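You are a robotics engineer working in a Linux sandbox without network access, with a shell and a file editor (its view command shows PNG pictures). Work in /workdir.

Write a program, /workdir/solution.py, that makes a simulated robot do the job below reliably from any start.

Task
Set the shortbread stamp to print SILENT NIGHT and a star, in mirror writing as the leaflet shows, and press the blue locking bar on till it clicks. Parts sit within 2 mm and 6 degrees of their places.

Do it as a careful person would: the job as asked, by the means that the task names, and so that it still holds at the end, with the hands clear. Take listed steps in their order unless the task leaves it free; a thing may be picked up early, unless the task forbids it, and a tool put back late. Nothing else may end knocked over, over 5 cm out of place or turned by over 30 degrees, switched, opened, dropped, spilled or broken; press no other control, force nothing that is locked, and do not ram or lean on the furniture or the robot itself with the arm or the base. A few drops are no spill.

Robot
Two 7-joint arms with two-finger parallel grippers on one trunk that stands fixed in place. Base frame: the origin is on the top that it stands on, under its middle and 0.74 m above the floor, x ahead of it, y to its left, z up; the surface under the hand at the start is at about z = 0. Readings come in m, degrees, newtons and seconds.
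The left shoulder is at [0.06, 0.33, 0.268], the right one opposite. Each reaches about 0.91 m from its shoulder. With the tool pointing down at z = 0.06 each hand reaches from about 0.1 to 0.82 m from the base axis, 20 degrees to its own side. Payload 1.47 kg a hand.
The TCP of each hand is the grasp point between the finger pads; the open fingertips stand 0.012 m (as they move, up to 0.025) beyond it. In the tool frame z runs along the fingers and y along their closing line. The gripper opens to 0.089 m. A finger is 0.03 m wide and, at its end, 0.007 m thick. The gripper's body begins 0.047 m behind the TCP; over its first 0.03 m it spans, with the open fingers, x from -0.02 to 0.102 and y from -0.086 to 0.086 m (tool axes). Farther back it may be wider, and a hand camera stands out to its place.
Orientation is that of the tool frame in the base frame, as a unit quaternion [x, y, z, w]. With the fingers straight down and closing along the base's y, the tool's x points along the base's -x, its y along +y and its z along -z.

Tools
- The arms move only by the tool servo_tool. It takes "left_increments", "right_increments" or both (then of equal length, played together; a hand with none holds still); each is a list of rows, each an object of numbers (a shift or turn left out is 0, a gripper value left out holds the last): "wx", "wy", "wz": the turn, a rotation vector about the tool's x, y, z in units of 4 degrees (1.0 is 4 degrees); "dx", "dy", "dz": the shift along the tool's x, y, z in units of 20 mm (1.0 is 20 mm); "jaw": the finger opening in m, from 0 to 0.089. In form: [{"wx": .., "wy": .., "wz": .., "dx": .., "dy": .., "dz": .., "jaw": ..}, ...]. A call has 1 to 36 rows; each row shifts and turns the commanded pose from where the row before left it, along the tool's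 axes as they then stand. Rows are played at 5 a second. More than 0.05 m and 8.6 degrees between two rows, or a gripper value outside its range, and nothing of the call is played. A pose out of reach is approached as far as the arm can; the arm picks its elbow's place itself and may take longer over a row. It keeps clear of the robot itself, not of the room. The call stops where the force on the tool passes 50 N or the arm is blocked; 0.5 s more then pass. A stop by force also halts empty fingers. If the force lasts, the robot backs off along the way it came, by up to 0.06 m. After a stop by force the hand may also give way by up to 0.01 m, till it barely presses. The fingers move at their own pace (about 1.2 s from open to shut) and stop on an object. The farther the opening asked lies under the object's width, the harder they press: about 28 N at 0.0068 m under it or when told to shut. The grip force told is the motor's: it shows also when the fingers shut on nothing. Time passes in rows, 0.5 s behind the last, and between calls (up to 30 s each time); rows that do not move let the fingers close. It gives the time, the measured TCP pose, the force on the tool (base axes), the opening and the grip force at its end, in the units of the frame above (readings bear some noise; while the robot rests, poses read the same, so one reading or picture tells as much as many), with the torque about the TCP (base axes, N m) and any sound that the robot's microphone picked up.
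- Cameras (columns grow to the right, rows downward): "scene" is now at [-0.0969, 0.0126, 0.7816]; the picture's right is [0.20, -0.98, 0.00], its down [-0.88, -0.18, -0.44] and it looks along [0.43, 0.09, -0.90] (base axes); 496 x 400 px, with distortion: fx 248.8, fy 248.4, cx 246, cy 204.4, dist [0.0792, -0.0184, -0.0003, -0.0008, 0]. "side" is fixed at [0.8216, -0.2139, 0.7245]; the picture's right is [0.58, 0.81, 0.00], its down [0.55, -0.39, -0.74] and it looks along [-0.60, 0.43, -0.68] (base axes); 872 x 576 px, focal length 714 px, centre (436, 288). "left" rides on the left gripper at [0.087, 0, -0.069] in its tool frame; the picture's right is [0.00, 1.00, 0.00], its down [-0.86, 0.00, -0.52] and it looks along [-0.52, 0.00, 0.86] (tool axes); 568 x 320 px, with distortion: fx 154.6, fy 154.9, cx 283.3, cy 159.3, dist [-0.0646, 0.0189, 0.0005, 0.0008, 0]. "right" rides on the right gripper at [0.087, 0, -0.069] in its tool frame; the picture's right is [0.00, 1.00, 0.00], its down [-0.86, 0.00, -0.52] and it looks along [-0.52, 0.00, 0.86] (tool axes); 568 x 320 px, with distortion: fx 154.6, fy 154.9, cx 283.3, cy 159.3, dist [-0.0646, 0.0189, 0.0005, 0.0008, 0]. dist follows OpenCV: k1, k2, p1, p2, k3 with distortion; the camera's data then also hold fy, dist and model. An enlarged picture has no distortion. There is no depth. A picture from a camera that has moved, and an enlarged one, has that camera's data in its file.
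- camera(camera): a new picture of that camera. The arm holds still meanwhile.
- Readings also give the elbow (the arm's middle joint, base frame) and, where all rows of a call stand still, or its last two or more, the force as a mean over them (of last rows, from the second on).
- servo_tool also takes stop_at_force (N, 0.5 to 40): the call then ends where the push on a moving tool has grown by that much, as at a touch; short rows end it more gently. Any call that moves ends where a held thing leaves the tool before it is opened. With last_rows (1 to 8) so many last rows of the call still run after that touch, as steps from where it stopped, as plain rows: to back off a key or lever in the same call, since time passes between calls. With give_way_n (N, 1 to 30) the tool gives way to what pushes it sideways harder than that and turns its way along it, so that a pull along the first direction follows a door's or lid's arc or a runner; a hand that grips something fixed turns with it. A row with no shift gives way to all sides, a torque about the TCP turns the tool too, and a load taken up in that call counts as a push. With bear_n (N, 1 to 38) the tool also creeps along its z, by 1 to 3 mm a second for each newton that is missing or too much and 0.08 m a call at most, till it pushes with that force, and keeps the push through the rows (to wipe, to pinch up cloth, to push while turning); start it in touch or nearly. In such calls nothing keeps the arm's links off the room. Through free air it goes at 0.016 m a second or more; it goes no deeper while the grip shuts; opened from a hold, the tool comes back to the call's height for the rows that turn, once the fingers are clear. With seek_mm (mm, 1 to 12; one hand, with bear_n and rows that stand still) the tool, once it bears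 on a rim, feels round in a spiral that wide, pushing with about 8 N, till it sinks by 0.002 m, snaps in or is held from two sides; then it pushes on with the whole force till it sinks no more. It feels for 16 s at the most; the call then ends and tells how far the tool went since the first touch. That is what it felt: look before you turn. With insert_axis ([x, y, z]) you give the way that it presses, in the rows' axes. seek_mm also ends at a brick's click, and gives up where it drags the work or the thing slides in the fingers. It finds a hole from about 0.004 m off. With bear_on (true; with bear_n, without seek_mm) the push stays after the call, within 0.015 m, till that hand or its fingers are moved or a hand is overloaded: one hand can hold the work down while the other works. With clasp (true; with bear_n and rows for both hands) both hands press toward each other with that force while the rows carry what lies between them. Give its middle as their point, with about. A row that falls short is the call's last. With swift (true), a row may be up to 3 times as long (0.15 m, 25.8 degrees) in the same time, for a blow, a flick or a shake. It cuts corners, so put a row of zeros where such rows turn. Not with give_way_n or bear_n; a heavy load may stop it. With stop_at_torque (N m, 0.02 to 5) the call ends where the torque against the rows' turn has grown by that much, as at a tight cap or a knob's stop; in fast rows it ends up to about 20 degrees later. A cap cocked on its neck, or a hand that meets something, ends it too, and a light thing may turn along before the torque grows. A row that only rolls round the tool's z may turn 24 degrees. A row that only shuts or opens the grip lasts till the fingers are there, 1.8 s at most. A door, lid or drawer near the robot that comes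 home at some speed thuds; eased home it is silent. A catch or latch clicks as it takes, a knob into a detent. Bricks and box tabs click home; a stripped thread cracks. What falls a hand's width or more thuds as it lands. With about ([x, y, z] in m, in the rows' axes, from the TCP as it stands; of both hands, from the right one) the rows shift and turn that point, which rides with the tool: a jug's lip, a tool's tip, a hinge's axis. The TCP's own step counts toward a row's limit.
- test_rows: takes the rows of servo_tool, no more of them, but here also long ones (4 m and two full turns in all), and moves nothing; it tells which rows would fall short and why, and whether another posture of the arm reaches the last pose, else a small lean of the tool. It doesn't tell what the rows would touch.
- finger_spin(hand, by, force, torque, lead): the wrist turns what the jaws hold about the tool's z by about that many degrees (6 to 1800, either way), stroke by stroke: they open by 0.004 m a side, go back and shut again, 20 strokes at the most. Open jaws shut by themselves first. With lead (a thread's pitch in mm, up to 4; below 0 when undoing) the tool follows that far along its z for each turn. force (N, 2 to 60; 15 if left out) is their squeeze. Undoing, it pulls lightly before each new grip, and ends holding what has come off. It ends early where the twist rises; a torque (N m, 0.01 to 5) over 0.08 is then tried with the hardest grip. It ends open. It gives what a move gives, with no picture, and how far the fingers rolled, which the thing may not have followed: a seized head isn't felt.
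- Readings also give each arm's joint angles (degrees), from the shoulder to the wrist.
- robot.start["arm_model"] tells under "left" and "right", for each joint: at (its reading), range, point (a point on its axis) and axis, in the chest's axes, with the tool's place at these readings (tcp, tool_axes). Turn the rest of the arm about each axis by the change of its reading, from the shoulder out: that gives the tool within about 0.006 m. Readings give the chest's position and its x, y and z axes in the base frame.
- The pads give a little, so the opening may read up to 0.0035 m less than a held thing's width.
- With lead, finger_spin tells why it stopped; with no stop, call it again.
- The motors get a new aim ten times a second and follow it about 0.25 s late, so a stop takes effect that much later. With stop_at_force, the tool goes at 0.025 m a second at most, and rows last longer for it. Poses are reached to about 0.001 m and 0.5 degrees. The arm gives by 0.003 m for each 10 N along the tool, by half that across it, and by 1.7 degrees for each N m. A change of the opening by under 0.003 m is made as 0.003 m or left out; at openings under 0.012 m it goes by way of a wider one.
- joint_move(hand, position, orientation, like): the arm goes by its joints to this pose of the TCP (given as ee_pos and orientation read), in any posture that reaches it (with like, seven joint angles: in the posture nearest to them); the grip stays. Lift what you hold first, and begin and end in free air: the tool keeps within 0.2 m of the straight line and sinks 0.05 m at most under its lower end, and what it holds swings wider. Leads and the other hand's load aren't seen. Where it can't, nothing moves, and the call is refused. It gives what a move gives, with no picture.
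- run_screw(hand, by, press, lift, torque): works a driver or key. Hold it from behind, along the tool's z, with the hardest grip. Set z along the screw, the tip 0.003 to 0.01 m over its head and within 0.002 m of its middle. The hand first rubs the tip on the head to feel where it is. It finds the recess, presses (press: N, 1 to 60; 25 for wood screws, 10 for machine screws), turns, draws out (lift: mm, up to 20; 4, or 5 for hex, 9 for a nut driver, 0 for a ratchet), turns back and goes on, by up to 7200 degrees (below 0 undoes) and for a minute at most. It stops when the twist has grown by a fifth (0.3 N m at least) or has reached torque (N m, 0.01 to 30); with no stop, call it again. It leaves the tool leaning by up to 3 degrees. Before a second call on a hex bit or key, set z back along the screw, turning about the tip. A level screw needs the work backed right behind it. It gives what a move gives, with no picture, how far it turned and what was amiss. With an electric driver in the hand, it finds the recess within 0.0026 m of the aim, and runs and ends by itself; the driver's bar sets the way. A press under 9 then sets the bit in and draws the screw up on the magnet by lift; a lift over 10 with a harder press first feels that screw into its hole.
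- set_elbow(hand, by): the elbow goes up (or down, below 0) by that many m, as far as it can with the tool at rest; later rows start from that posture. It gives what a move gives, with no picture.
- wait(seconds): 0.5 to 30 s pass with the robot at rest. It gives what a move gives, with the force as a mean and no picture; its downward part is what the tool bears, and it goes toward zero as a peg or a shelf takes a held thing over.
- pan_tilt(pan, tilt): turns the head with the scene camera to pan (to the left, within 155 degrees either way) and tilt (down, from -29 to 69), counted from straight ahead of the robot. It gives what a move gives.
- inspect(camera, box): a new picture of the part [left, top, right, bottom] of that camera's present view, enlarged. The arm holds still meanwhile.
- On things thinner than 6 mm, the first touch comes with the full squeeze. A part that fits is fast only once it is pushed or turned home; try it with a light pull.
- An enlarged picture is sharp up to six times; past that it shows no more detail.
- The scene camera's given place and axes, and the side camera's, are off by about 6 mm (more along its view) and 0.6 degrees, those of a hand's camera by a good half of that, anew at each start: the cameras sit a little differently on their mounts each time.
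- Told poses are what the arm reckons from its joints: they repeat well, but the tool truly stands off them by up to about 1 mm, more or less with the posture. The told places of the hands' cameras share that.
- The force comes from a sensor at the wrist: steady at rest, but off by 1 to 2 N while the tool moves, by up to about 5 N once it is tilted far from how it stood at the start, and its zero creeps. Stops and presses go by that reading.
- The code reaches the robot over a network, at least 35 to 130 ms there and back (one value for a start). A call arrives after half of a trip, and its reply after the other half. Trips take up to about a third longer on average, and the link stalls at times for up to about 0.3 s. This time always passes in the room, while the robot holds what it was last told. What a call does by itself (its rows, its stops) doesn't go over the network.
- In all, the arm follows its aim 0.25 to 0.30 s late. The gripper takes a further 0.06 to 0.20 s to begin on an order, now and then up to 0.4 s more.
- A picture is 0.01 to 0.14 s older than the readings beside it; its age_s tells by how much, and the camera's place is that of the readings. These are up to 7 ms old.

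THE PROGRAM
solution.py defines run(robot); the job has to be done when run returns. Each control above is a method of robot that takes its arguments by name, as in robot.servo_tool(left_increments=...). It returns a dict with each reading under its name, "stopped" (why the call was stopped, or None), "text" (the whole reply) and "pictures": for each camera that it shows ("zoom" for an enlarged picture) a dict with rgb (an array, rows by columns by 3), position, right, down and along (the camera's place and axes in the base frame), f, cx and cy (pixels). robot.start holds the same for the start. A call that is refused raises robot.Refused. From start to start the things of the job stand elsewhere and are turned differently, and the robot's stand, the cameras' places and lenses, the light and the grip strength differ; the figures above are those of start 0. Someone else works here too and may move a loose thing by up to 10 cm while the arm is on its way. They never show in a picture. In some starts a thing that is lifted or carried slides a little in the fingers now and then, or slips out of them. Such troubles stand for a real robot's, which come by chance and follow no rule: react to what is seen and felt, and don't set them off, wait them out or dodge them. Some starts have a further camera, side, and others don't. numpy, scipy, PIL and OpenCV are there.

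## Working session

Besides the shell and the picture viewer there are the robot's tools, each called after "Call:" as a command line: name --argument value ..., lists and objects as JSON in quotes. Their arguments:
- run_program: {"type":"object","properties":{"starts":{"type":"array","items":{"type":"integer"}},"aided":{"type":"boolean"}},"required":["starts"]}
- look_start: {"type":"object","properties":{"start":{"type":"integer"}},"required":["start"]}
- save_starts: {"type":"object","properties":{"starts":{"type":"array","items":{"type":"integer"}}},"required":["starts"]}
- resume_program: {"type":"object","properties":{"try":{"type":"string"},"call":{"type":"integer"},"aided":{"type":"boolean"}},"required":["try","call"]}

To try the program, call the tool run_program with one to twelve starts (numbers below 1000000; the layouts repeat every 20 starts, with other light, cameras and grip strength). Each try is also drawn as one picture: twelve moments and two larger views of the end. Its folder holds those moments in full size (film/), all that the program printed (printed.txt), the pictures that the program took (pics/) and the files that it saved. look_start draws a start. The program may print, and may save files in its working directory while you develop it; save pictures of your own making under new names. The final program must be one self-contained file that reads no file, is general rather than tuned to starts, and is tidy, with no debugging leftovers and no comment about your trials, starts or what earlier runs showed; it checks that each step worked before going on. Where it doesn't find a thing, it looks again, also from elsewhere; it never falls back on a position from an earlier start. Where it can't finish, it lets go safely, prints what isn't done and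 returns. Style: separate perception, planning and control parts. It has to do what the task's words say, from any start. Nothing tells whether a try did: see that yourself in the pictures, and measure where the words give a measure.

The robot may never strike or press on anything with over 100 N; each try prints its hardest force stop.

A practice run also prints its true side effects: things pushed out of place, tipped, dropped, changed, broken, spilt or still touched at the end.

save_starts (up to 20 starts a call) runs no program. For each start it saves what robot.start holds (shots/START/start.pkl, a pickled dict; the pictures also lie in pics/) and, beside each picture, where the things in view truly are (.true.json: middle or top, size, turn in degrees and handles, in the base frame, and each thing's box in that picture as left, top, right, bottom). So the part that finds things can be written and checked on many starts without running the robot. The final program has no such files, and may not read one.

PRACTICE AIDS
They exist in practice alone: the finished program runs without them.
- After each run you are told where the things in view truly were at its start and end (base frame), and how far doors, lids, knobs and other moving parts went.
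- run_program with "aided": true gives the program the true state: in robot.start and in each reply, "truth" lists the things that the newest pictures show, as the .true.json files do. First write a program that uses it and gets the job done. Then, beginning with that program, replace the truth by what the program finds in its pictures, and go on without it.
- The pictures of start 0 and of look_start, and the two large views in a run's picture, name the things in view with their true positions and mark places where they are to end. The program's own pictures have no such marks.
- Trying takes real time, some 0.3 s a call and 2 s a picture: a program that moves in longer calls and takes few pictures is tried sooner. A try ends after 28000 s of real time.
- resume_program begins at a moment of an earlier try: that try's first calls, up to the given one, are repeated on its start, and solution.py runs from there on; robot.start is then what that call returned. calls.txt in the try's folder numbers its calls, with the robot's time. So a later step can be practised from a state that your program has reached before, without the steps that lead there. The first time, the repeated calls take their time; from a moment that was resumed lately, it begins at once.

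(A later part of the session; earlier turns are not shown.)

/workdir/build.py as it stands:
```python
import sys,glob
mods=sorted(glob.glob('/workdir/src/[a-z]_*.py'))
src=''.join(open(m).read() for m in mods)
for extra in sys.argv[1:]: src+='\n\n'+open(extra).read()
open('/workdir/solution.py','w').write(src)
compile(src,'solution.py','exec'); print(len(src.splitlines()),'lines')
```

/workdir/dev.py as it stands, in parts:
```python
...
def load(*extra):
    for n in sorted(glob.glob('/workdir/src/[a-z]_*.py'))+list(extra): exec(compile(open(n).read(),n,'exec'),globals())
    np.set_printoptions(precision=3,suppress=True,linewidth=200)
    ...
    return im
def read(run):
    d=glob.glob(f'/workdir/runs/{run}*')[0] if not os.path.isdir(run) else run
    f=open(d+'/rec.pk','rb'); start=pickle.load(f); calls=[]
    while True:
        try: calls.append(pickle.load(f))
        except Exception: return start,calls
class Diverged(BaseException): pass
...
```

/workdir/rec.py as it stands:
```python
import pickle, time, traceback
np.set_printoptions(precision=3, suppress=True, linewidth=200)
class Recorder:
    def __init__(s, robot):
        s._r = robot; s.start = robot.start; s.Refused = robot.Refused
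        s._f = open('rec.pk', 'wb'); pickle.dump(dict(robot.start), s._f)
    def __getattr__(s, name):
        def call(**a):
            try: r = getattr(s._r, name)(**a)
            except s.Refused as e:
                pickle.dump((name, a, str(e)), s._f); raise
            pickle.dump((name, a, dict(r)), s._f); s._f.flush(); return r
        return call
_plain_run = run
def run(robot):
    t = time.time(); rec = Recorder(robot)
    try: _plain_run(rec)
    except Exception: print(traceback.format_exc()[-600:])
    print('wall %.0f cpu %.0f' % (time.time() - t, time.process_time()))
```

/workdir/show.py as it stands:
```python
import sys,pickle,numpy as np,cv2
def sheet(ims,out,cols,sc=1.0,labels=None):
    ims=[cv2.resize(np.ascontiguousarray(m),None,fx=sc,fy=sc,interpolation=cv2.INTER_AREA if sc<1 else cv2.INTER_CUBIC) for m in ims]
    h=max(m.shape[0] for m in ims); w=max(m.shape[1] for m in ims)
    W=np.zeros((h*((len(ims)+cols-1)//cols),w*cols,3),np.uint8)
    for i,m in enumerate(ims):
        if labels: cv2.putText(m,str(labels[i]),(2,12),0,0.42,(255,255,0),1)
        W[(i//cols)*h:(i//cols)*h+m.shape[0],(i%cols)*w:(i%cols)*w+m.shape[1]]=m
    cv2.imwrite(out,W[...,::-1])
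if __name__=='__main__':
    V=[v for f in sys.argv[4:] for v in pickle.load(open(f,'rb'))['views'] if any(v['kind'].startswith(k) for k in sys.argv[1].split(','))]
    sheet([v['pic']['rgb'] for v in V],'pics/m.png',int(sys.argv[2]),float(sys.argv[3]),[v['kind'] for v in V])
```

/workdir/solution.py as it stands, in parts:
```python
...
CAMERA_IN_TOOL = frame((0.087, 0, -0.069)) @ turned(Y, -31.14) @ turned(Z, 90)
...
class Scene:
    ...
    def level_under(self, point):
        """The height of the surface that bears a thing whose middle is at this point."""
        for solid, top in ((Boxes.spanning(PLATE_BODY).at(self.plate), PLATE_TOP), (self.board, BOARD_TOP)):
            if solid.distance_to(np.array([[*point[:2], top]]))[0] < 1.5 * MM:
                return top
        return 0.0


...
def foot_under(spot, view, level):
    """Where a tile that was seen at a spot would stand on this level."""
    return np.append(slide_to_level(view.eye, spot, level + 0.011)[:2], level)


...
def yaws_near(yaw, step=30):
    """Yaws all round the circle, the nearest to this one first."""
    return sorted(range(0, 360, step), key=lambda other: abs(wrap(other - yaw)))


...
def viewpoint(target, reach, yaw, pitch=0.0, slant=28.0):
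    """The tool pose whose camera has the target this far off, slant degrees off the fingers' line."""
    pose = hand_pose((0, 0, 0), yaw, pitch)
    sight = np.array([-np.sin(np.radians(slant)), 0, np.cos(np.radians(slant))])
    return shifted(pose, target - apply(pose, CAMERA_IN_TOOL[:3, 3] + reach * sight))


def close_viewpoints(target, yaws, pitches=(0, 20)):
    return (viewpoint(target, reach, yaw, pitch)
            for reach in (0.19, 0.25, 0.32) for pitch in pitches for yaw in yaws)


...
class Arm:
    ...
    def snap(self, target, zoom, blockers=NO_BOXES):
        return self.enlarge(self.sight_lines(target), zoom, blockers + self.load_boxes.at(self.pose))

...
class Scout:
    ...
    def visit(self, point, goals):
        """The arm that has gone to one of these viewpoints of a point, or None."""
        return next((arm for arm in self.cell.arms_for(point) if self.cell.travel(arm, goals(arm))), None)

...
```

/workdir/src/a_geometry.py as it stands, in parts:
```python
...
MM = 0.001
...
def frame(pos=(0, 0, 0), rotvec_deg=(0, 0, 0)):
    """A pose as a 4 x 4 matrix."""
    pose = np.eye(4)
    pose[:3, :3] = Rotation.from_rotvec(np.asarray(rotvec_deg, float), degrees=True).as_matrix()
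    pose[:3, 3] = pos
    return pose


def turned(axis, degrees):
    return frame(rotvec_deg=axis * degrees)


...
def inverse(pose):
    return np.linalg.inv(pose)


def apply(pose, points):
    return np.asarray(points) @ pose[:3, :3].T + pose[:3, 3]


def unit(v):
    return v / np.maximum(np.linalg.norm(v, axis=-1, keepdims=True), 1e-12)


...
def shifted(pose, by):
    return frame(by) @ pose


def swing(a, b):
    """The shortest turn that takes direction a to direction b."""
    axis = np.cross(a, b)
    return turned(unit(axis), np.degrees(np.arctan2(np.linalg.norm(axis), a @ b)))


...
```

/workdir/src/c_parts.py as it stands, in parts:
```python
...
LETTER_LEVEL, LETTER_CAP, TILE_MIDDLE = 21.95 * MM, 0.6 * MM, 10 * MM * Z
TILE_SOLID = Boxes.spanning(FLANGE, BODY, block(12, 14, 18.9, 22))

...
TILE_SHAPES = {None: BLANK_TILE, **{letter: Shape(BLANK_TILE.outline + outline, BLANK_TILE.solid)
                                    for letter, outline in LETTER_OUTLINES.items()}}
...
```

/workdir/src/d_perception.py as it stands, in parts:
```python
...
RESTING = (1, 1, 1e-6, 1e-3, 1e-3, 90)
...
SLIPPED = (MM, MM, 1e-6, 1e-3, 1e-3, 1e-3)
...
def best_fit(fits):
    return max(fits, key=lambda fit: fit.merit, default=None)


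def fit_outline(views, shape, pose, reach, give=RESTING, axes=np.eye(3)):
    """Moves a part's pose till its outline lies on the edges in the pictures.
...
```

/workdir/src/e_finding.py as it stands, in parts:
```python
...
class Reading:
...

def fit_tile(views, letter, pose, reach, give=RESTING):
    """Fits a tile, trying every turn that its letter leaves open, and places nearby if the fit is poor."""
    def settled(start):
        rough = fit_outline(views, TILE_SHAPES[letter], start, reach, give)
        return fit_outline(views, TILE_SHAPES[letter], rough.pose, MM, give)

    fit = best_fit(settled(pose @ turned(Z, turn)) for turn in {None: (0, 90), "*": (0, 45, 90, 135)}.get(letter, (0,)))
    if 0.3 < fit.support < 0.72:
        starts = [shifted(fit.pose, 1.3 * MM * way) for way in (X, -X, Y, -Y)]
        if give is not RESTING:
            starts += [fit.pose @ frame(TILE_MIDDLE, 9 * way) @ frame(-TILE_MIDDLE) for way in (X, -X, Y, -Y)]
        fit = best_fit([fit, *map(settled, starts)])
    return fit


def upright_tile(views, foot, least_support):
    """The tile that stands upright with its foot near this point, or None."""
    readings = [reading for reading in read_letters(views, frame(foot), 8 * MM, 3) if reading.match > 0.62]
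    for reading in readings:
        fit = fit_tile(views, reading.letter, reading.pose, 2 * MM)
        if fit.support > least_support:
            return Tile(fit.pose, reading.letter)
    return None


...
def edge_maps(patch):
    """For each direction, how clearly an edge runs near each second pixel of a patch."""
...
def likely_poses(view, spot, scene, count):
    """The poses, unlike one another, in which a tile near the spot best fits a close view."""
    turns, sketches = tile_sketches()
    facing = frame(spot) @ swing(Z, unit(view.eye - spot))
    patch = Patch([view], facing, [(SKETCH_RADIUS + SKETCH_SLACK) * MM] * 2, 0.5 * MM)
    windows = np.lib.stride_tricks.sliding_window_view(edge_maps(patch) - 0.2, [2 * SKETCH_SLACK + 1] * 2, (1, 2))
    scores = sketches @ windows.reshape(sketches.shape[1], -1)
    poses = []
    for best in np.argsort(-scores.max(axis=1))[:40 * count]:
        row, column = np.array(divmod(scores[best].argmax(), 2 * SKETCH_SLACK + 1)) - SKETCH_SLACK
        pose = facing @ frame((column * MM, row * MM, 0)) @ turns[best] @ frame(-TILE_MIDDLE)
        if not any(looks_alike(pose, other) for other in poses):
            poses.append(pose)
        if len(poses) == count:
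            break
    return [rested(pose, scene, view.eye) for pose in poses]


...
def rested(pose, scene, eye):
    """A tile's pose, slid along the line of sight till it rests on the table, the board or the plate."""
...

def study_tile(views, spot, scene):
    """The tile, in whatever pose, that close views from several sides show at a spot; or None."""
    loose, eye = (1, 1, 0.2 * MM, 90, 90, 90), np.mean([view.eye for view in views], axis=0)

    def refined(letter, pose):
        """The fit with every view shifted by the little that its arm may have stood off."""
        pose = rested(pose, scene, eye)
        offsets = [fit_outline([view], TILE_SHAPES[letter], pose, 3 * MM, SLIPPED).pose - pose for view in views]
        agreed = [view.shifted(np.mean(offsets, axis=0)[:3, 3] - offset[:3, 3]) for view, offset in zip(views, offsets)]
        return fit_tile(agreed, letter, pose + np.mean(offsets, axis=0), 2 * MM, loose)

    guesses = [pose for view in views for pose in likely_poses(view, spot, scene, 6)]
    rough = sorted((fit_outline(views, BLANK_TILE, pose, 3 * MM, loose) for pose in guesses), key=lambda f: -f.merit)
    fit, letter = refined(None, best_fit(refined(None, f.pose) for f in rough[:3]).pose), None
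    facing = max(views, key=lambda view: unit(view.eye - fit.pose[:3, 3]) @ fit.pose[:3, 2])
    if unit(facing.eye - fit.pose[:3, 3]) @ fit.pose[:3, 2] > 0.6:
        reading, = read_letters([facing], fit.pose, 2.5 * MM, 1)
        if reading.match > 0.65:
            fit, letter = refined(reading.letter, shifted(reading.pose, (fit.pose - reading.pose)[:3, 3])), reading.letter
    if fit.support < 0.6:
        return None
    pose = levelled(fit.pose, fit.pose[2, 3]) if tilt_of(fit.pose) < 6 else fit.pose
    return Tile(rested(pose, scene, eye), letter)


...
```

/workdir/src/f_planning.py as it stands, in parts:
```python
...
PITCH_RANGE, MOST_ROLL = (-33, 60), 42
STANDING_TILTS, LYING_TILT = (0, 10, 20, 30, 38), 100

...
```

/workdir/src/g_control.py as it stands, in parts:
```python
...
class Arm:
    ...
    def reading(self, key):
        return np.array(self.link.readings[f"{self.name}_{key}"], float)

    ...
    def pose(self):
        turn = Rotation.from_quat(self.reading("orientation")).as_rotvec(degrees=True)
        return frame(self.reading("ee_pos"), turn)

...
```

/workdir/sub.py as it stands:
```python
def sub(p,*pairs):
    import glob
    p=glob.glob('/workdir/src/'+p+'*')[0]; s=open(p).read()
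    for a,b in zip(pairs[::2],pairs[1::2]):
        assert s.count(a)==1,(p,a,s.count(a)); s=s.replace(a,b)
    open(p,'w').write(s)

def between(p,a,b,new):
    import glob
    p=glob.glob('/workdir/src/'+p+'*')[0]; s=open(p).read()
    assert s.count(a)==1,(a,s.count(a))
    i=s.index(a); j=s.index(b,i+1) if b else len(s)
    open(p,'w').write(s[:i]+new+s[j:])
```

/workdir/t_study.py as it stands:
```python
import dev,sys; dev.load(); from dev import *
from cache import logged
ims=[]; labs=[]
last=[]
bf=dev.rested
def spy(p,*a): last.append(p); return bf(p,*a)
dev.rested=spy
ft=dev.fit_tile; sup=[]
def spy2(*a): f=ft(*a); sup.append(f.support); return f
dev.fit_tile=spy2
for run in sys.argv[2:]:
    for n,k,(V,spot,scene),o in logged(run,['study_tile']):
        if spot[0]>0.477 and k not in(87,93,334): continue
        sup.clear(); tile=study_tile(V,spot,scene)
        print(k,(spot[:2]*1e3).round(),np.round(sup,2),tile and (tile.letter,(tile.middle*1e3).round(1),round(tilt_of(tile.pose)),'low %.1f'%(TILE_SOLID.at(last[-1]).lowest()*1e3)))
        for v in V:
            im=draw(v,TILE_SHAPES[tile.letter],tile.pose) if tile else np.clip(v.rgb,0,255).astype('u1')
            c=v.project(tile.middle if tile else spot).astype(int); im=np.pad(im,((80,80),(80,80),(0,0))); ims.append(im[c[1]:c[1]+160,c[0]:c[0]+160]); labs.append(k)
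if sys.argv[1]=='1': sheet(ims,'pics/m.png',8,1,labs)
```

View /workdir/pics/m.png

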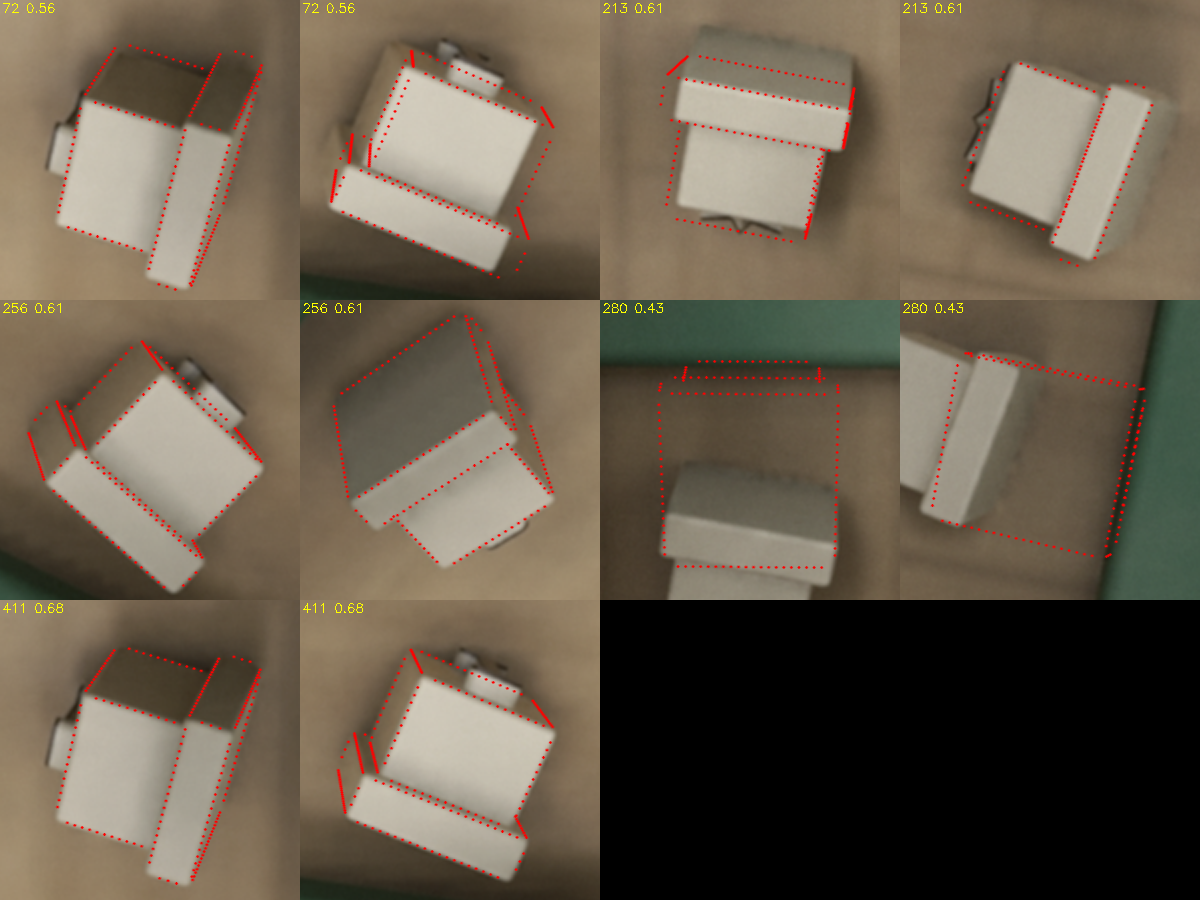

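```bash
cd /workdir; cat > t2.py <<'E'
from sub import sub,between
between('e_','def fit_tile(','def upright_tile(','''def fit_firmly(views, shape, starts, reach, give):
    """The best fit from these starts; a poor one is tried again from a little beside."""
    def settled(start):
        return fit_outline(views, shape, fit_outline(views, shape, start, reach, give).pose, MM, give)

    fit = best_fit(map(settled, starts))
    if 0.25 < fit.support < 0.72:
        fit = best_fit([fit] + [settled(shifted(fit.pose, 1.4 * MM * way)) for way in (X, -X, Y, -Y)])
    return fit


def turns_open(letter, pose):
    """The poses that a tile may have, for all that its letter tells."""
    return [pose @ turned(Z, turn) for turn in {None: (0, 90), "*": (0, 45, 90, 135)}.get(letter, (0,))]


''')
sub('e_','fit = fit_tile(views, reading.letter, reading.pose, 2 * MM)','fit = fit_firmly(views, TILE_SHAPES[reading.letter], turns_open(reading.letter, reading.pose), 2 * MM, RESTING)',
'edge_maps(patch) - 0.2','edge_maps(patch) - 0.33',
'''        pose = rested(pose, scene, eye)
        offsets = [fit_outline([view], TILE_SHAPES[letter], pose, 3 * MM, SLIPPED).pose - pose for view in views]
        agreed = [view.shifted(np.mean(offsets, axis=0)[:3, 3] - offset[:3, 3]) for view, offset in zip(views, offsets)]
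        return fit_tile(agreed, letter, pose + np.mean(offsets, axis=0), 2 * MM, loose)
''','''        pose, shape = rested(pose, scene, eye), TILE_SHAPES[letter]
        places = [fit_firmly([view], shape, [pose], 2 * MM, SLIPPED).pose[:3, 3] for view in views]
        place = np.mean(places, axis=0)
        agreed = [view.shifted(place - own) for view, own in zip(views, places)]
        return fit_firmly(agreed, shape, turns_open(letter, shifted(pose, place - pose[:3, 3])), 2 * MM, loose)
''','''    fit, letter = refined(None, best_fit(refined(None, f.pose) for f in rough[:3]).pose), None
''','''    fit, letter = best_fit(refined(None, f.pose) for f in rough[:3]), None
    fit = best_fit(refined(None, pose) for pose in (fit.pose, *laid_flat(fit.pose)))
''','def study_tile(','''def laid_flat(pose):
    """The pose of a tile that lies on the side which is lowest in this pose, if it is near one."""
    down = -pose[2, :3]
    side = np.sign(down) * (X if abs(down[0]) > abs(down[1]) else Y)
    down_when_flat = pose[:3, :3] @ unit(side + np.tan(np.radians(LYING_TILT - 90)) * Z)
    middle = frame(apply(pose, TILE_MIDDLE))
    return [middle @ swing(down_when_flat, -Z) @ inverse(middle) @ pose] * bool(down_when_flat[2] < -0.85)


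def study_tile(''','fit.support < 0.6:\n        return None\n    pose = lev','fit.support < 0.58:\n        return None\n    pose = lev')
sub('f_','STANDING_TILTS, LYING_TILT = (0, 10, 20, 30, 38), 100','STANDING_TILTS = (0, 10, 20, 30, 38)')
sub('c_','TILE_SOLID = ','LYING_TILT = 101\nTILE_SOLID = ')
E
python3 t2.py; sed -i 's/^ft=dev.fit_tile; sup=\[\]/ft=dev.fit_firmly; sup=[]/; s/^def spy2.*/def spy2(*a): f=ft(*a); sup.extend([f.support]*(a[4] is not dev.SLIPPED)); return f/; s/^dev.fit_tile=spy2/dev.fit_firmly=spy2/' t_study.py; time python3 t_study.py 0 011_start9 011_start5
```

```text
66 [157. 185.] [0.72 0.58 0.6  0.72 0.74] ('L', array([149.6, 187.1,  14.5]), 28, 'low -0.5')
72 [147. 134.] [0.59 0.52 0.54 0.64 0.65] (None, array([138.8, 134.8,  10.9]), 101, 'low -0.0')
81 [ 164. -162.] [0.37 0.35 0.4  0.42 0.22] None
87 [ 482. -200.] [0.51 0.49 0.47 0.52] None
93 [ 486. -232.] [0.39 0.39 0.38 0.39 0.33] None
111 [ 199. -420.] [0.7  0.72 0.71 0.7  0.73] (None, array([ 194.4, -428.5,   12.4]), 93, 'low -0.3')
177 [157. 185.] [0.75 0.62 0.53 0.75 0.76] ('L', array([149.5, 187.1,  14.5]), 28, 'low -0.4')
183 [147. 134.] [0.56 0.51 0.58 0.65 0.65] (None, array([138.8, 134.8,  10.9]), 101, 'low 0.0')
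213 [ 199. -418.] [0.74 0.7  0.73 0.74 0.74] (None, array([ 194.3, -426.5,   10.9]), 101, 'low -0.0')
250 [156. 186.] [0.69 0.55 0.53 0.75 0.78] ('L', array([149.8, 186.9,  14.5]), 28, 'low -0.4')
256 [145. 134.] [0.6  0.55 0.4  0.61 0.61] (None, array([139.2, 134.4,  11. ]), 101, 'low 0.0')
280 [ 198. -420.] [0.58 0.67 0.73 0.73 0.73] (None, array([ 194.1, -426.8,   10.9]), 101, 'low -0.0')
312 [156. 185.] [0.61 0.63 0.62 0.73 0.76] ('L', array([149.5, 187.2,  14.5]), 28, 'low -0.4')
318 [146. 134.] [0.62 0.51 0.65 0.66 0.65] (None, array([138.8, 135.2,  10.9]), 101, 'low -0.0')
334 [ 558. -155.] [0.5  0.48 0.5  0.51] None
352 [ 476. -335.] [0.19 0.22 0.23 0.23 0.12] None
374 [ 199. -418.] [0.78 0.78 0.52 0.78 0.78] (None, array([ 194.5, -426.8,   10.9]), 101, 'low -0.0')
405 [156. 187.] [0.59 0.57 0.61 0.73 0.75] ('L', array([149.6, 187.1,  14.5]), 27, 'low -0.3')
411 [145. 135.] [0.62 0.67 0.51 0.67 0.68] (None, array([138.7, 135.1,  10.9]), 101, 'low -0.0')
420 [ 164. -162.] [0.42 0.38 0.35 0.42] None
441 [ 199. -419.] [0.81 0.81 0.53 0.81 0.81] (None, array([ 194.8, -426.8,   10.9]), 101, 'low 0.0')
59 [163. 223.] [0.65 0.7  0.57 0.79 0.79] ('H', array([156.3, 223.6,  16.7]), 30, 'low -0.8')
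65 [159. 182.] [0.79 0.82 0.8  0.82 0.82] ('L', array([150.1, 183.3,  14.6]), 29, 'low -0.1')
77 [401.  45.] [0.47 0.39 0.32 0.47 0.18] None
85 [ 347. -161.] [0.44 0.49 0.47 0.49] None
94 [ 475. -346.] [0.37 0.37 0.35 0.37] None
223 [ 475. -402.] [0.11 0.1  0.1  0.11] None
229 [402.  45.] [0.44 0.36 0.33 0.45] None
240 [158. 182.] [0.79 0.66 0.63 0.79 0.8 ] ('L', array([150. , 183.1,  14.7]), 29, 'low -0.3')
254 [163. 224.] [0.79 0.59 0.55 0.79 0.81] ('H', array([155.9, 223.3,  16.6]), 29, 'low -0.4')
426 [401.  44.] [0.43 0.43 0.38 0.44 0.2 ] None
442 [162. 221.] [0.75 0.55 0.52 0.75 0.8 ] ('H', array([156.4, 223.2,  16.6]), 29, 'low 0.0')
551 [402.  45.] [0.42 0.38 0.46 0.45 0.2 ] None
real	1m24.020s
user	1m24.487s
sys	0m0.435s
```

```bash
cd /workdir; cat > t2.py <<'E'
from sub import sub,between
sub('e_','fit = best_fit(refined(None, pose) for pose in (fit.pose, *laid_flat(fit.pose)))','fit = max((refined(None, pose) for pose in (fit.pose, *laid_flat(fit.pose))), key=lambda fit: fit.support)')
between('f_','def close_viewpoints(','def overview_points','''def close_viewpoints(target, yaw, earlier=()):
    """Tool poses for a close look at a target, from a side that differs from those of the earlier views."""
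    for reach, pitch, turn in itertools.product((0.19, 0.25, 0.32), (0, -15, 20), yaws_near(yaw)):
        pose = viewpoint(target, reach, turn, pitch)
        sight = unit(apply(pose, CAMERA_IN_TOOL[:3, 3]) - target)
        if all(sight @ unit(view.eye - target) < np.cos(np.radians(32)) for view in earlier):
            yield pose


''')
between('h_','''        scene = self.scene
        arm = self.visit(spot, lambda arm: close''','        known = [','''        scene, views, tile = self.scene, [], None
        while tile is None and len(views) < 3:
            arm = self.visit(spot, lambda arm: close_viewpoints(spot, arm.yaw, views))
            if arm:
                views.append(arm.snap(spot, 5, scene.board))
            if arm and len(views) == 1:
                tile = upright_tile(views, foot_under(spot, views[0], scene.level_under(spot)), 0.75)
            elif views:
                tile = study_tile(views, spot, scene)
            if not arm:
                break
''')
E
python3 t2.py; python3 build.py rec.py; python3 -m pyflakes solution.py 2>&1 | head
```

```text
2111 lines
python3.13: No module named pyflakes
```

Call:
run_program --starts '[9,17,0,18]'

```text
start 9: the program ran to its end; ended at 547 s after 392 calls; force stops 0; side effects: none; picture: runs/014_start9/film.png
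truly, at the start (base frame, m): stamp plate middle [0.222, -0.072, 0.024], turned -159.0 degrees; letter s tile middle [0.279, -0.39, 0.021], turned 134.0 degrees; letter i tile middle [0.255, 0.088, 0.021], turned 49.0 degrees; letter l tile middle [0.149, 0.188, 0.015], turned 83.0 degrees; letter e tile middle [0.395, 0.113, 0.021], turned 88.0 degrees; letter n tile middle [0.197, -0.336, 0.021], turned 168.0 degrees; letter t tile middle [0.365, 0.06, 0.021], turned -21.0 degrees; letter n tile middle [0.443, -0.271, 0.021], turned -51.0 degrees; letter i tile middle [0.139, 0.135, 0.011], turned -104.0 degrees; letter g tile middle [0.294, -0.253, 0.021], turned -18.0 degrees; letter h tile middle [0.278, 0.241, 0.021], turned -126.0 degrees; letter t tile middle [0.332, 0.237, 0.021], turned 94.0 degrees; star tile middle [0.194, -0.428, 0.011], turned 170.0 degrees; locking bar middle [0.4, -0.05, 0.025], turned -90.0 degrees; shortbread stamp leaflet middle [0.57, -0.05, 0.133], turned -90.0 degrees; sweet bun middle [0.857, 0.009, 0.286]
truly, at the end (base frame, m): stamp plate middle [0.223, -0.072, 0.024], turned -159.0 degrees; letter s tile middle [0.17, -0.13, 0.031], turned -159.0 degrees; letter i tile middle [0.196, -0.12, 0.031], turned 20.0 degrees; letter l tile middle [0.222, -0.111, 0.031], turned -159.0 degrees; letter e tile middle [0.248, -0.1, 0.031], turned -159.0 degrees; letter n tile middle [0.145, -0.063, 0.031], turned -159.0 degrees; letter t tile middle [0.25, -0.023, 0.031], turned -159.0 degrees; letter n tile middle [0.274, -0.091, 0.031], turned 21.0 degrees; letter i tile middle [0.171, -0.053, 0.031], turned -159.0 degrees; letter g tile middle [0.197, -0.043, 0.031], turned -159.0 degrees; letter h tile middle [0.223,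 -0.033, 0.031], turned -159.0 degrees; letter t tile middle [0.301, -0.081, 0.031], turned -159.0 degrees; star tile middle [0.275, -0.013, 0.031], turned -159.0 degrees; locking bar middle [0.223, -0.072, 0.033], turned 21.0 degrees; letter y tile middle [0.272, -0.306, 0.021], turned -10.0 degrees; letter o tile middle [0.272, -0.19, 0.021], turned -172.0 degrees
The stamp is set and its bar has clicked home.
wall 856 cpu 48

start 17: the program ran to its end; ended at 713 s after 503 calls; force stops 0; side effects: none; picture: runs/014_start17/film.png
truly, at the start (base frame, m): stamp plate middle [0.252, 0.002, 0.024], turned 3.0 degrees; letter s tile middle [0.227, -0.159, 0.021], turned 24.0 degrees; letter i tile middle [0.415, 0.255, 0.021], turned 93.0 degrees; letter l tile middle [0.278, 0.132, 0.021], turned -115.0 degrees; letter e tile middle [0.471, 0.146, 0.011], turned -94.0 degrees; letter n tile middle [0.349, -0.326, 0.021], turned -175.0 degrees; letter t tile middle [0.407, 0.162, 0.021], turned -163.0 degrees; letter n tile middle [0.29, -0.345, 0.021], turned 68.0 degrees; letter i tile middle [0.364, 0.271, 0.021], turned 81.0 degrees; letter g tile middle [0.436, -0.155, 0.021], turned -135.0 degrees; letter h tile middle [0.251, 0.311, 0.021], turned -133.0 degrees; letter t tile middle [0.234, 0.153, 0.021], turned 98.0 degrees; star tile middle [0.203, -0.291, 0.021], turned 87.0 degrees; locking bar middle [0.4, 0.0, 0.025], turned -90.0 degrees; shortbread stamp leaflet middle [0.578, 0.026, 0.133], turned -91.0 degrees; letter j tile middle [0.334, -0.14, 0.021], turned -175.0 degrees
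truly, at the end (base frame, m): stamp plate middle [0.257, 0.003, 0.024], turned 4.0 degrees; letter s tile middle [0.324, 0.043, 0.031], turned 4.0 degrees; letter i tile middle [0.296, 0.042, 0.031], turned 4.0 degrees; letter l tile middle [0.269, 0.04, 0.031], turned 4.0 degrees; letter e tile middle [0.241, 0.037, 0.031], turned 4.0 degrees; letter n tile middle [0.213, 0.036, 0.031], turned -176.0 degrees; letter t tile middle [0.185, 0.034, 0.031], turned 4.0 degrees; letter n tile middle [0.33, -0.029, 0.031], turned -176.0 degrees; letter i tile middle [0.302, -0.031, 0.031], turned 4.0 degrees; letter g tile middle [0.274, -0.033, 0.031], turned 4.0 degrees; letter h tile middle [0.246, -0.034, 0.031], turned -177.0 degrees; letter t tile middle [0.219, -0.036, 0.031], turned 4.0 degrees; star tile middle [0.19, -0.039, 0.031], turned -176.0 degrees; locking bar middle [0.257, 0.003, 0.033], turned 4.0 degrees; letter y tile middle [0.272, -0.256, 0.021], turned -10.0 degrees
Trouble: the left arm found no way to its work.
Trouble: the left arm did not get through: stopped (left hand): the held thing left the tool; the commanded pose is now the measured one.
Trouble: a tile is not where it was.
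Trouble: tile T is not seen to sit in its pocket.
Trouble: tile H is not seen to sit in its pocket.
Trouble: the right arm did not get through: it fell short.
The stamp is set and its bar has clicked home.
wall 1137 cpu 78

start 0: the program ran to its end; ended at 7764 s after 5984 calls; force stops 0; side effects: none; picture: runs/014_start0/film.png
truly, at the start (base frame, m): stamp plate middle [0.232, 0.161, 0.024], turned 29.0 degrees; letter s tile middle [0.155, -0.12, 0.017], turned 133.0 degrees; letter i tile middle [0.404, 0.394, 0.021], turned -97.0 degrees; letter l tile middle [0.288, 0.468, 0.021], turned -179.0 degrees; letter e tile middle [0.358, 0.314, 0.021], turned -42.0 degrees; letter n tile middle [0.226, -0.024, 0.021], turned 26.0 degrees; letter t tile middle [0.406, 0.268, 0.021], turned -159.0 degrees; letter n tile middle [0.304, -0.223, 0.01], turned 99.0 degrees; letter i tile middle [0.17, 0.422, 0.021], turned 64.0 degrees; letter g tile middle [0.415, -0.06, 0.021], turned 81.0 degrees; letter h tile middle [0.271, 0.324, 0.021], turned -120.0 degrees; letter t tile middle [0.352, 0.425, 0.021], turned -86.0 degrees; star tile middle [0.203, -0.168, 0.021], turned -25.0 degrees; locking bar middle [0.4, 0.15, 0.025], turned -90.0 degrees; shortbread stamp leaflet middle [0.564, 0.128, 0.133], turned -91.0 degrees; letter j tile middle [0.334, 0.01, 0.021], turned -175.0 degrees
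truly, at the end (base frame, m): stamp plate middle [0.232, 0.161, 0.024], turned 29.0 degrees; letter s tile middle [0.275, 0.226, 0.031], turned -151.0 degrees; letter i tile middle [0.3, 0.38, 0.021], turned -90.0 degrees; letter l tile middle [0.288, 0.468, 0.021], turned -179.0 degrees; letter e tile middle [0.202, 0.186, 0.031], turned 29.0 degrees; letter n tile middle [0.178, 0.172, 0.031], turned 29.0 degrees; letter t tile middle [0.153, 0.158, 0.031], turned 29.0 degrees; letter n tile middle [0.304, -0.223, 0.01], turned 99.0 degrees; letter i tile middle [0.17, 0.422, 0.021], turned 64.0 degrees; letter g tile middle [0.415, -0.06, 0.021], turned 81.0 degrees; letter h tile middle [0.271, 0.324, 0.021], turned -120.0 degrees; letter t tile middle [0.352, 0.425, 0.021], turned -86.0 degrees; star tile middle [0.203, -0.168, 0.021], turned -25.0 degrees; locking bar middle [0.4, 0.15, 0.025], turned -90.0 degrees
Trouble: the right arm found no way to its work.
Trouble: the work is not getting on.
Trouble: the work is not getting on.
Trouble: the work is not getting on.
Trouble: the work is not getting on.
Trouble: the work is not getting on.
Trouble: the work is not getting on.
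Trouble: the work is not getting on.
Trouble: the work is not getting on.
Not done: the bar is not locked. Tiles that are not set: L I * T H G I N.
wall 12128 cpu 415

start 18: the program ran to its end; ended at 739 s after 548 calls; force stops 2, the hardest at 50 N; side effects: none; picture: runs/014_start18/film.png
truly, at the start (base frame, m): stamp plate middle [0.224, -0.057, 0.024], turned 151.0 degrees; letter s tile middle [0.388, -0.312, 0.021], turned 175.0 degrees; letter i tile middle [0.393, 0.18, 0.021], turned -126.0 degrees; letter l tile middle [0.316, 0.223, 0.021], turned -8.0 degrees; letter e tile middle [0.31, 0.137, 0.021], turned -78.0 degrees; letter n tile middle [0.262, -0.252, 0.021], turned -129.0 degrees; letter t tile middle [0.422, 0.12, 0.021], turned -62.0 degrees; letter n tile middle [0.331, -0.34, 0.021], turned 9.0 degrees; letter i tile middle [0.326, 0.181, 0.021], turned -69.0 degrees; letter g tile middle [0.433, -0.216, 0.021], turned 64.0 degrees; letter h tile middle [0.208, 0.1, 0.021], turned 131.0 degrees; letter t tile middle [0.183, 0.212, 0.021], turned -169.0 degrees; star tile middle [0.205, -0.361, 0.021], turned -27.0 degrees; locking bar middle [0.4, -0.05, 0.025], turned -90.0 degrees; shortbread stamp leaflet middle [0.567, 0.02, 0.133], turned -90.0 degrees; letter y tile middle [0.272, -0.306, 0.021], turned -10.0 degrees
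truly, at the end (base frame, m): stamp plate middle [0.223, -0.055, 0.024], turned 151.0 degrees; letter s tile middle [0.144, -0.052, 0.031], turned 151.0 degrees; letter i tile middle [0.204, -0.003, 0.031], turned 151.0 degrees; letter l tile middle [0.193, -0.079, 0.031], turned 151.0 degrees; letter e tile middle [0.218, -0.093, 0.031], turned 151.0 degrees; letter n tile middle [0.179, 0.011, 0.031], turned 151.0 degrees; letter t tile middle [0.266, -0.12, 0.031], turned 151.0 degrees; letter n tile middle [0.243, -0.106, 0.031], turned 151.0 degrees; letter i tile middle [0.169, -0.066, 0.031], turned -29.0 degrees; letter g tile middle [0.229, -0.017, 0.031], turned 151.0 degrees; letter h tile middle [0.253, -0.03, 0.031], turned 151.0 degrees; letter t tile middle [0.277, -0.044, 0.031], turned 151.0 degrees; star tile middle [0.301, -0.057, 0.031], turned -29.0 degrees; locking bar middle [0.223, -0.055, 0.033], turned -29.0 degrees; letter y tile middle [0.272, -0.306, 0.021], turned -10.0 degrees; letter o tile middle [0.272, -0.19, 0.021], turned -172.0 degrees
Trouble: the part would not go into its place.
Trouble: a tile is not where it was.
Trouble: the left arm did not get through: stopped (left hand): the arm was blocked; the commanded pose is now the measured one.
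Trouble: the right arm did not get through: stopped in row 3 (right hand): the held thing left the tool; the commanded pose is now the measured one.
Trouble: the fingers did not get hold of the part.
Trouble: the left arm did not get through: stopped (left hand): the force on the tool passed its limit at 50 N (the readings are from after the stop); the commanded pose is now the measured one.
Trouble: the fingers did not get hold of the part.
Trouble: no way was found to set the bar.
Trouble: the left arm did not get through: stopped (left hand): the force on the tool passed its limit at 50 N (the readings are from after the stop); the commanded pose is now the measured one.
The stamp is set and its bar has clicked home.
wall 1220 cpu 96
```

```bash
cd /workdir; ls -la runs/014_start0/rec.pk; du -sh runs; df -h . | tail -1; python3 - <<'E'
import re
s=open('/workdir/dev.py').read()
s=s.replace("def read(run):","def read(run,most=900):").replace("    while True:\n        try: calls.append(pickle.load(f))\n        except Exception: return start,calls","    while len(calls)<most:\n        try: calls.append(pickle.load(f))\n        except Exception: break\n    return start,calls")
open('/workdir/dev.py','w').write(s)
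s=open('/workdir/rec.py').read()
s=s.replace("        def call(**a):\n","        def call(**a):\n            s._n = s.__dict__.get('_n', 0) + 1\n            if s._n > 900: raise RuntimeError('too many calls')\n")
open('/workdir/rec.py','w').write(s)
E
Q=track_held,track_plate timeout 500 python3 trace.py 014_start0 0 330
```

```text
-rw-r--r-- 1 agent agent 564437385 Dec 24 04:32 runs/014_start0/rec.pk
2.5G	runs
/dev/vda        252G  4.0G   78G   5% /
 16   31s fit_mount n4 rms 0.14
 33   56s fit_mount n4 rms 0.10
 40   63s find_bar (401 150 17.2 | h90 t1)
 40   63s find_tiles *EGHIJLNOTTY doubtful [(158, -117), (303, -215), (171, 419), (144, 178)] clutter 3
 44   76s study_tile [144. 178.  22.] -> None
 46   81s study_tile [144. 178.  22.] -> None
 53   96s study_tile [ 159. -118.   22.] -> S (161 -121 8.2 | h-46 t30)
 53   96s _go left FAILED from (159 -120 121 | y90 r0 p-0) j7 -12 to (280 530 250 | y-90 r0 p-0)
 55  101s _go left FAILED from (159 -120 121 | y90 r0 p-0) j7 -12 to (280 530 250 | y-90 r0 p-0)
 57  103s study_tile [ 303. -215.   22.] -> None (302 -213 11.7 | h-79 t99)
 57  103s direct_move (406 268 10.0 | h-159 t0) None
 57  103s direct_move (358 314 10.0 | h-42 t0) None
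 57  103s direct_move (404 394 10.0 | h82 t0) None
 57  103s direct_move (170 421 10.0 | h64 t0) None
 57  103s direct_move (352 424 10.0 | h-86 t0) None
 57  103s direct_move (288 467 10.0 | h-179 t0) None
 57  103s direct_move (225 -25 10.0 | h27 t0) None
 57  103s direct_move (225 -25 10.0 | h27 t0) None
 57  103s direct_move (406 268 10.0 | h-159 t0) None
 57  103s _go left FAILED from (159 -120 121 | y90 r0 p-0) j7 -12 to (280 530 250 | y-90 r0 p-0)
 57  103s _go right FAILED from (331 -215 117 | y180 r0 p-15) j7 16 to (358 314 85 | y138 r-0 p0)
 57  103s >>> Trouble: the right arm found no way to its work.
 58  109s _go left FAILED from (159 -120 121 | y90 r0 p-0) j7 -12 to (280 530 250 | y-90 r0 p-0)
 58  109s _go left FAILED from (159 -120 121 | y90 r0 p-0) j7 -12
 58  109s _go left FAILED from (159 -120 121 | y90 r0 p-0) j7 -12 to (280 530 250 | y-90 r0 p-0)
 58  109s _go right FAILED from (280 -530 250 | y90 r0 p-0) j7 48
 77  124s find_bar (401 153 14.6 | h90 t2)
 77  124s find_tiles *EGHIJLNOTTY doubtful [(170, 419), (158, -118), (303, -216)] clutter 4
 81  142s study_tile [ 303. -217.   22.] -> None (302 -213 11.7 | h-81 t99)
 85  152s study_tile [ 159. -118.   22.] -> S (160 -120 8.2 | h-46 t30)
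 88  158s direct_move (406 268 10.0 | h-160 t0) None
 88  158s direct_move (358 313 10.0 | h-42 t0) None
 88  158s direct_move (403 393 10.0 | h83 t0) None
 88  158s direct_move (170 421 10.0 | h65 t0) None
 88  158s direct_move (351 424 10.0 | h-86 t0) None
 88  158s direct_move (288 467 10.0 | h-179 t0) None
 88  158s direct_move (225 -25 10.0 | h27 t0) None
 91  163s track_tile N (225 -25 10.0 | h27 t0) [ 0.8  0.6 -0.5]
102  177s feel_in r True [ 0.4  0.1 -0. ] gap 18.9
105  180s direct_move (406 268 10.0 | h-160 t0) None
105  180s direct_move (358 313 10.0 | h-42 t0) None
105  180s direct_move (403 393 10.0 | h83 t0) None
105  180s direct_move (170 421 10.0 | h65 t0) None
105  180s direct_move (351 424 10.0 | h-86 t0) None
105  180s direct_move (288 467 10.0 | h-179 t0) None
107  183s track_tile T (406 268 10.0 | h-160 t0) [ 0.2 -0.7  0.9]
121  202s feel_toward r short 5.2 stopped in row 6 (righ
122  206s feel_in r True [0.1 0.  0.1] gap 18.9
125  209s direct_move (358 313 10.0 | h-42 t0) None
125  209s direct_move (403 393 10.0 | h83 t0) None
125  209s direct_move (170 421 10.0 | h65 t0) None
125  209s direct_move (288 467 10.0 | h-179 t0) None
130  219s track_tile E (358 313 10.0 | h-42 t0) [-1.3 -0.4  0.2]
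144  240s feel_toward r short 5.4 stopped in row 8 (righ
145  243s feel_in r True [ 0.3 -0.5 -0.8] gap 18.9
148  246s direct_move (403 393 10.0 | h83 t0) None
148  246s direct_move (170 421 10.0 | h65 t0) None
148  246s direct_move (288 467 10.0 | h-179 t0) None
148  246s direct_move (403 393 10.0 | h83 t0) None
148  246s direct_move (170 421 10.0 | h65 t0) None
148  246s direct_move (288 467 10.0 | h-179 t0) None
148  246s turning_move S (160 -120 8.2 | h-46 t30) pick (148 -114 39 | y-136 r22 p22) w18 down (217 -96 42 | y-150 r0 p-0) tile (210 -100 10.0 | h-60 t0)
153  256s track_tile S (160 -120 8.2 | h-46 t30) [ 0.1  0.9 -0.2]
167  274s track_tile S (210 -100 10.0 | h-60 t0) [ 0.1 -0.3 -0.4]
178  288s feel_in r True [0.  0.1 0.2] gap 18.9
181  290s direct_move (403 393 10.0 | h83 t0) None
181  290s direct_move (170 421 10.0 | h65 t0) None
181  290s direct_move (288 467 10.0 | h-179 t0) None
181  290s direct_move (403 393 10.0 | h83 t0) None
181  290s direct_move (170 421 10.0 | h65 t0) None
181  290s direct_move (288 467 10.0 | h-179 t0) None
181  290s turning_move I (403 393 10.0 | h83 t0) pick (404 401 42 | y-97 r0 p0) w19 down (300 388 42 | y-90 r0 p-0) tile (300 380 10.0 | h90 t0)
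186  298s track_tile I (403 393 10.0 | h83 t0) [ 0.5 -0.8  0.8]
198  313s direct_move (300 380 10.0 | h90 t0) None
198  313s direct_move (170 421 10.0 | h65 t0) None
198  313s direct_move (288 467 10.0 | h-179 t0) None
198  313s direct_move (300 380 10.0 | h90 t0) None
198  313s direct_move (170 421 10.0 | h65 t0) None
198  313s direct_move (288 467 10.0 | h-179 t0) None
198  313s turning_move I (300 380 10.0 | h90 t0) pick (300 388 42 | y90 r-0 p0) w19 down (300 388 42 | y90 r0 p-0) tile (300 380 10.0 | h90 t0)
200  318s track_tile I (300 380 10.0 | h90 t0) [-1.   0.3  0.1]
212  332s direct_move (299 380 10.0 | h90 t0) None
212  332s direct_move (170 421 10.0 | h65 t0) None
212  332s direct_move (288 467 10.0 | h-179 t0) None
212  332s direct_move (299 380 10.0 | h90 t0) None
212  332s direct_move (170 421 10.0 | h65 t0) None
212  332s direct_move (288 467 10.0 | h-179 t0) None
212  332s turning_move I (299 380 10.0 | h90 t0) pick (291 380 42 | y180 r-0 p0) w18 down (292 380 42 | y180 r0 p-0) tile (300 380 10.0 | h90 t0)
214  335s track_tile I (299 380 10.0 | h90 t0) [ 0.6 -0.4 -0.1]
226  349s direct_move (300 379 10.0 | h90 t0) None
226  349s direct_move (170 421 10.0 | h65 t0) None
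226  349s direct_move (288 467 10.0 | h-179 t0) None
226  349s direct_move (300 379 10.0 | h90 t0) None
226  349s direct_move (170 421 10.0 | h65 t0) None
226  349s direct_move (288 467 10.0 | h-179 t0) None
226  349s turning_move I (300 379 10.0 | h90 t0) pick (300 371 42 | y90 r0 p0) w19 down (300 372 42 | y90 r0 p-0) tile (300 380 10.0 | h90 t0)
228  352s track_tile I (300 379 10.0 | h90 t0) [-0.4  0.5  0.2]
240  366s direct_move (300 380 10.0 | h90 t0) None
240  366s direct_move (170 421 10.0 | h65 t0) None
240  366s direct_move (288 467 10.0 | h-179 t0) None
240  366s direct_move (300 380 10.0 | h90 t0) None
240  366s direct_move (170 421 10.0 | h65 t0) None
240  366s direct_move (288 467 10.0 | h-179 t0) None
240  366s turning_move I (300 380 10.0 | h90 t0) pick (300 372 42 | y90 r0 p0) w19 down (300 372 42 | y90 r0 p-0) tile (300 380 10.0 | h90 t0)
242  367s track_tile I (300 380 10.0 | h90 t0) [-0.1  0.5 -0.1]
254  381s direct_move (300 380 10.0 | h90 t0) None
254  381s direct_move (170 421 10.0 | h65 t0) None
254  381s direct_move (288 467 10.0 | h-179 t0) None
254  381s direct_move (300 380 10.0 | h90 t0) None
254  381s direct_move (170 421 10.0 | h65 t0) None
254  381s direct_move (288 467 10.0 | h-179 t0) None
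254  381s turning_move I (300 380 10.0 | h90 t0) pick (300 380 42 | y-90 r-0 p0) w19 down (300 380 42 | y-90 r0 p-0) tile (300 380 10.0 | h90 t0)
256  386s track_tile I (300 380 10.0 | h90 t0) [ 0.8 -0.4  0.3]
268  400s direct_move (300 380 10.0 | h91 t0) None
268  400s direct_move (170 421 10.0 | h65 t0) None
268  400s direct_move (288 467 10.0 | h-179 t0) None
268  400s direct_move (300 380 10.0 | h91 t0) None
268  400s direct_move (170 421 10.0 | h65 t0) None
268  400s direct_move (288 467 10.0 | h-179 t0) None
268  400s turning_move I (300 380 10.0 | h91 t0) pick (300 388 42 | y91 r-0 p0) w19 down (300 388 42 | y90 r0 p-0) tile (300 380 10.0 | h90 t0)
270  405s track_tile I (300 380 10.0 | h91 t0) [-0.9  0.1  0. ]
282  419s direct_move (300 380 10.0 | h90 t0) None
282  419s direct_move (170 421 10.0 | h65 t0) None
282  419s direct_move (288 467 10.0 | h-179 t0) None
282  419s direct_move (300 380 10.0 | h90 t0) None
282  419s direct_move (170 421 10.0 | h65 t0) None
282  419s direct_move (288 467 10.0 | h-179 t0) None
282  419s turning_move I (300 380 10.0 | h90 t0) pick (300 384 42 | y-90 r-0 p0) w19 down (300 384 42 | y-90 r0 p-0) tile (300 380 10.0 | h90 t0)
284  424s track_tile I (300 380 10.0 | h90 t0) [ 0.6 -0.1  0.1]
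296  438s direct_move (301 381 10.0 | h90 t0) None
296  438s direct_move (170 421 10.0 | h65 t0) None
296  438s direct_move (288 467 10.0 | h-179 t0) None
296  438s direct_move (301 381 10.0 | h90 t0) None
296  438s direct_move (170 421 10.0 | h65 t0) None
296  438s direct_move (288 467 10.0 | h-179 t0) None
296  438s turning_move I (301 381 10.0 | h90 t0) pick (301 381 42 | y-180 r0 p0) w18 down (300 380 42 | y180 r0 p-0) tile (300 380 10.0 | h90 t0)
298  441s track_tile I (301 381 10.0 | h90 t0) [-0.3 -0.  -0.2]
310  455s direct_move (302 379 10.0 | h90 t0) None
310  455s direct_move (170 421 10.0 | h65 t0) None
310  455s direct_move (288 467 10.0 | h-179 t0) None
310  455s direct_move (302 379 10.0 | h90 t0) None
310  455s direct_move (170 421 10.0 | h65 t0) None
310  455s direct_move (288 467 10.0 | h-179 t0) None
310  455s turning_move I (302 379 10.0 | h90 t0) pick (302 375 42 | y-90 r-0 p-0) w19 down (300 376 42 | y-90 r0 p-0) tile (300 380 10.0 | h90 t0)
312  458s track_tile I (302 379 10.0 | h90 t0) [0.7 0.  0.4]
324  472s direct_move (300 380 10.0 | h90 t0) None
324  472s direct_move (170 421 10.0 | h65 t0) None
324  472s direct_move (288 467 10.0 | h-179 t0) None
324  472s direct_move (300 380 10.0 | h90 t0) None
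324  472s direct_move (170 421 10.0 | h65 t0) None
324  472s direct_move (288 467 10.0 | h-179 t0) None
324  472s turning_move I (300 380 10.0 | h90 t0) pick (300 388 42 | y90 r-0 p0) w19 down (300 388 42 | y90 r0 p-0) tile (300 380 10.0 | h90 t0)
326  477s track_tile I (300 380 10.0 | h90 t0) [-0.6  0.3 -0. ]
diverged end
```

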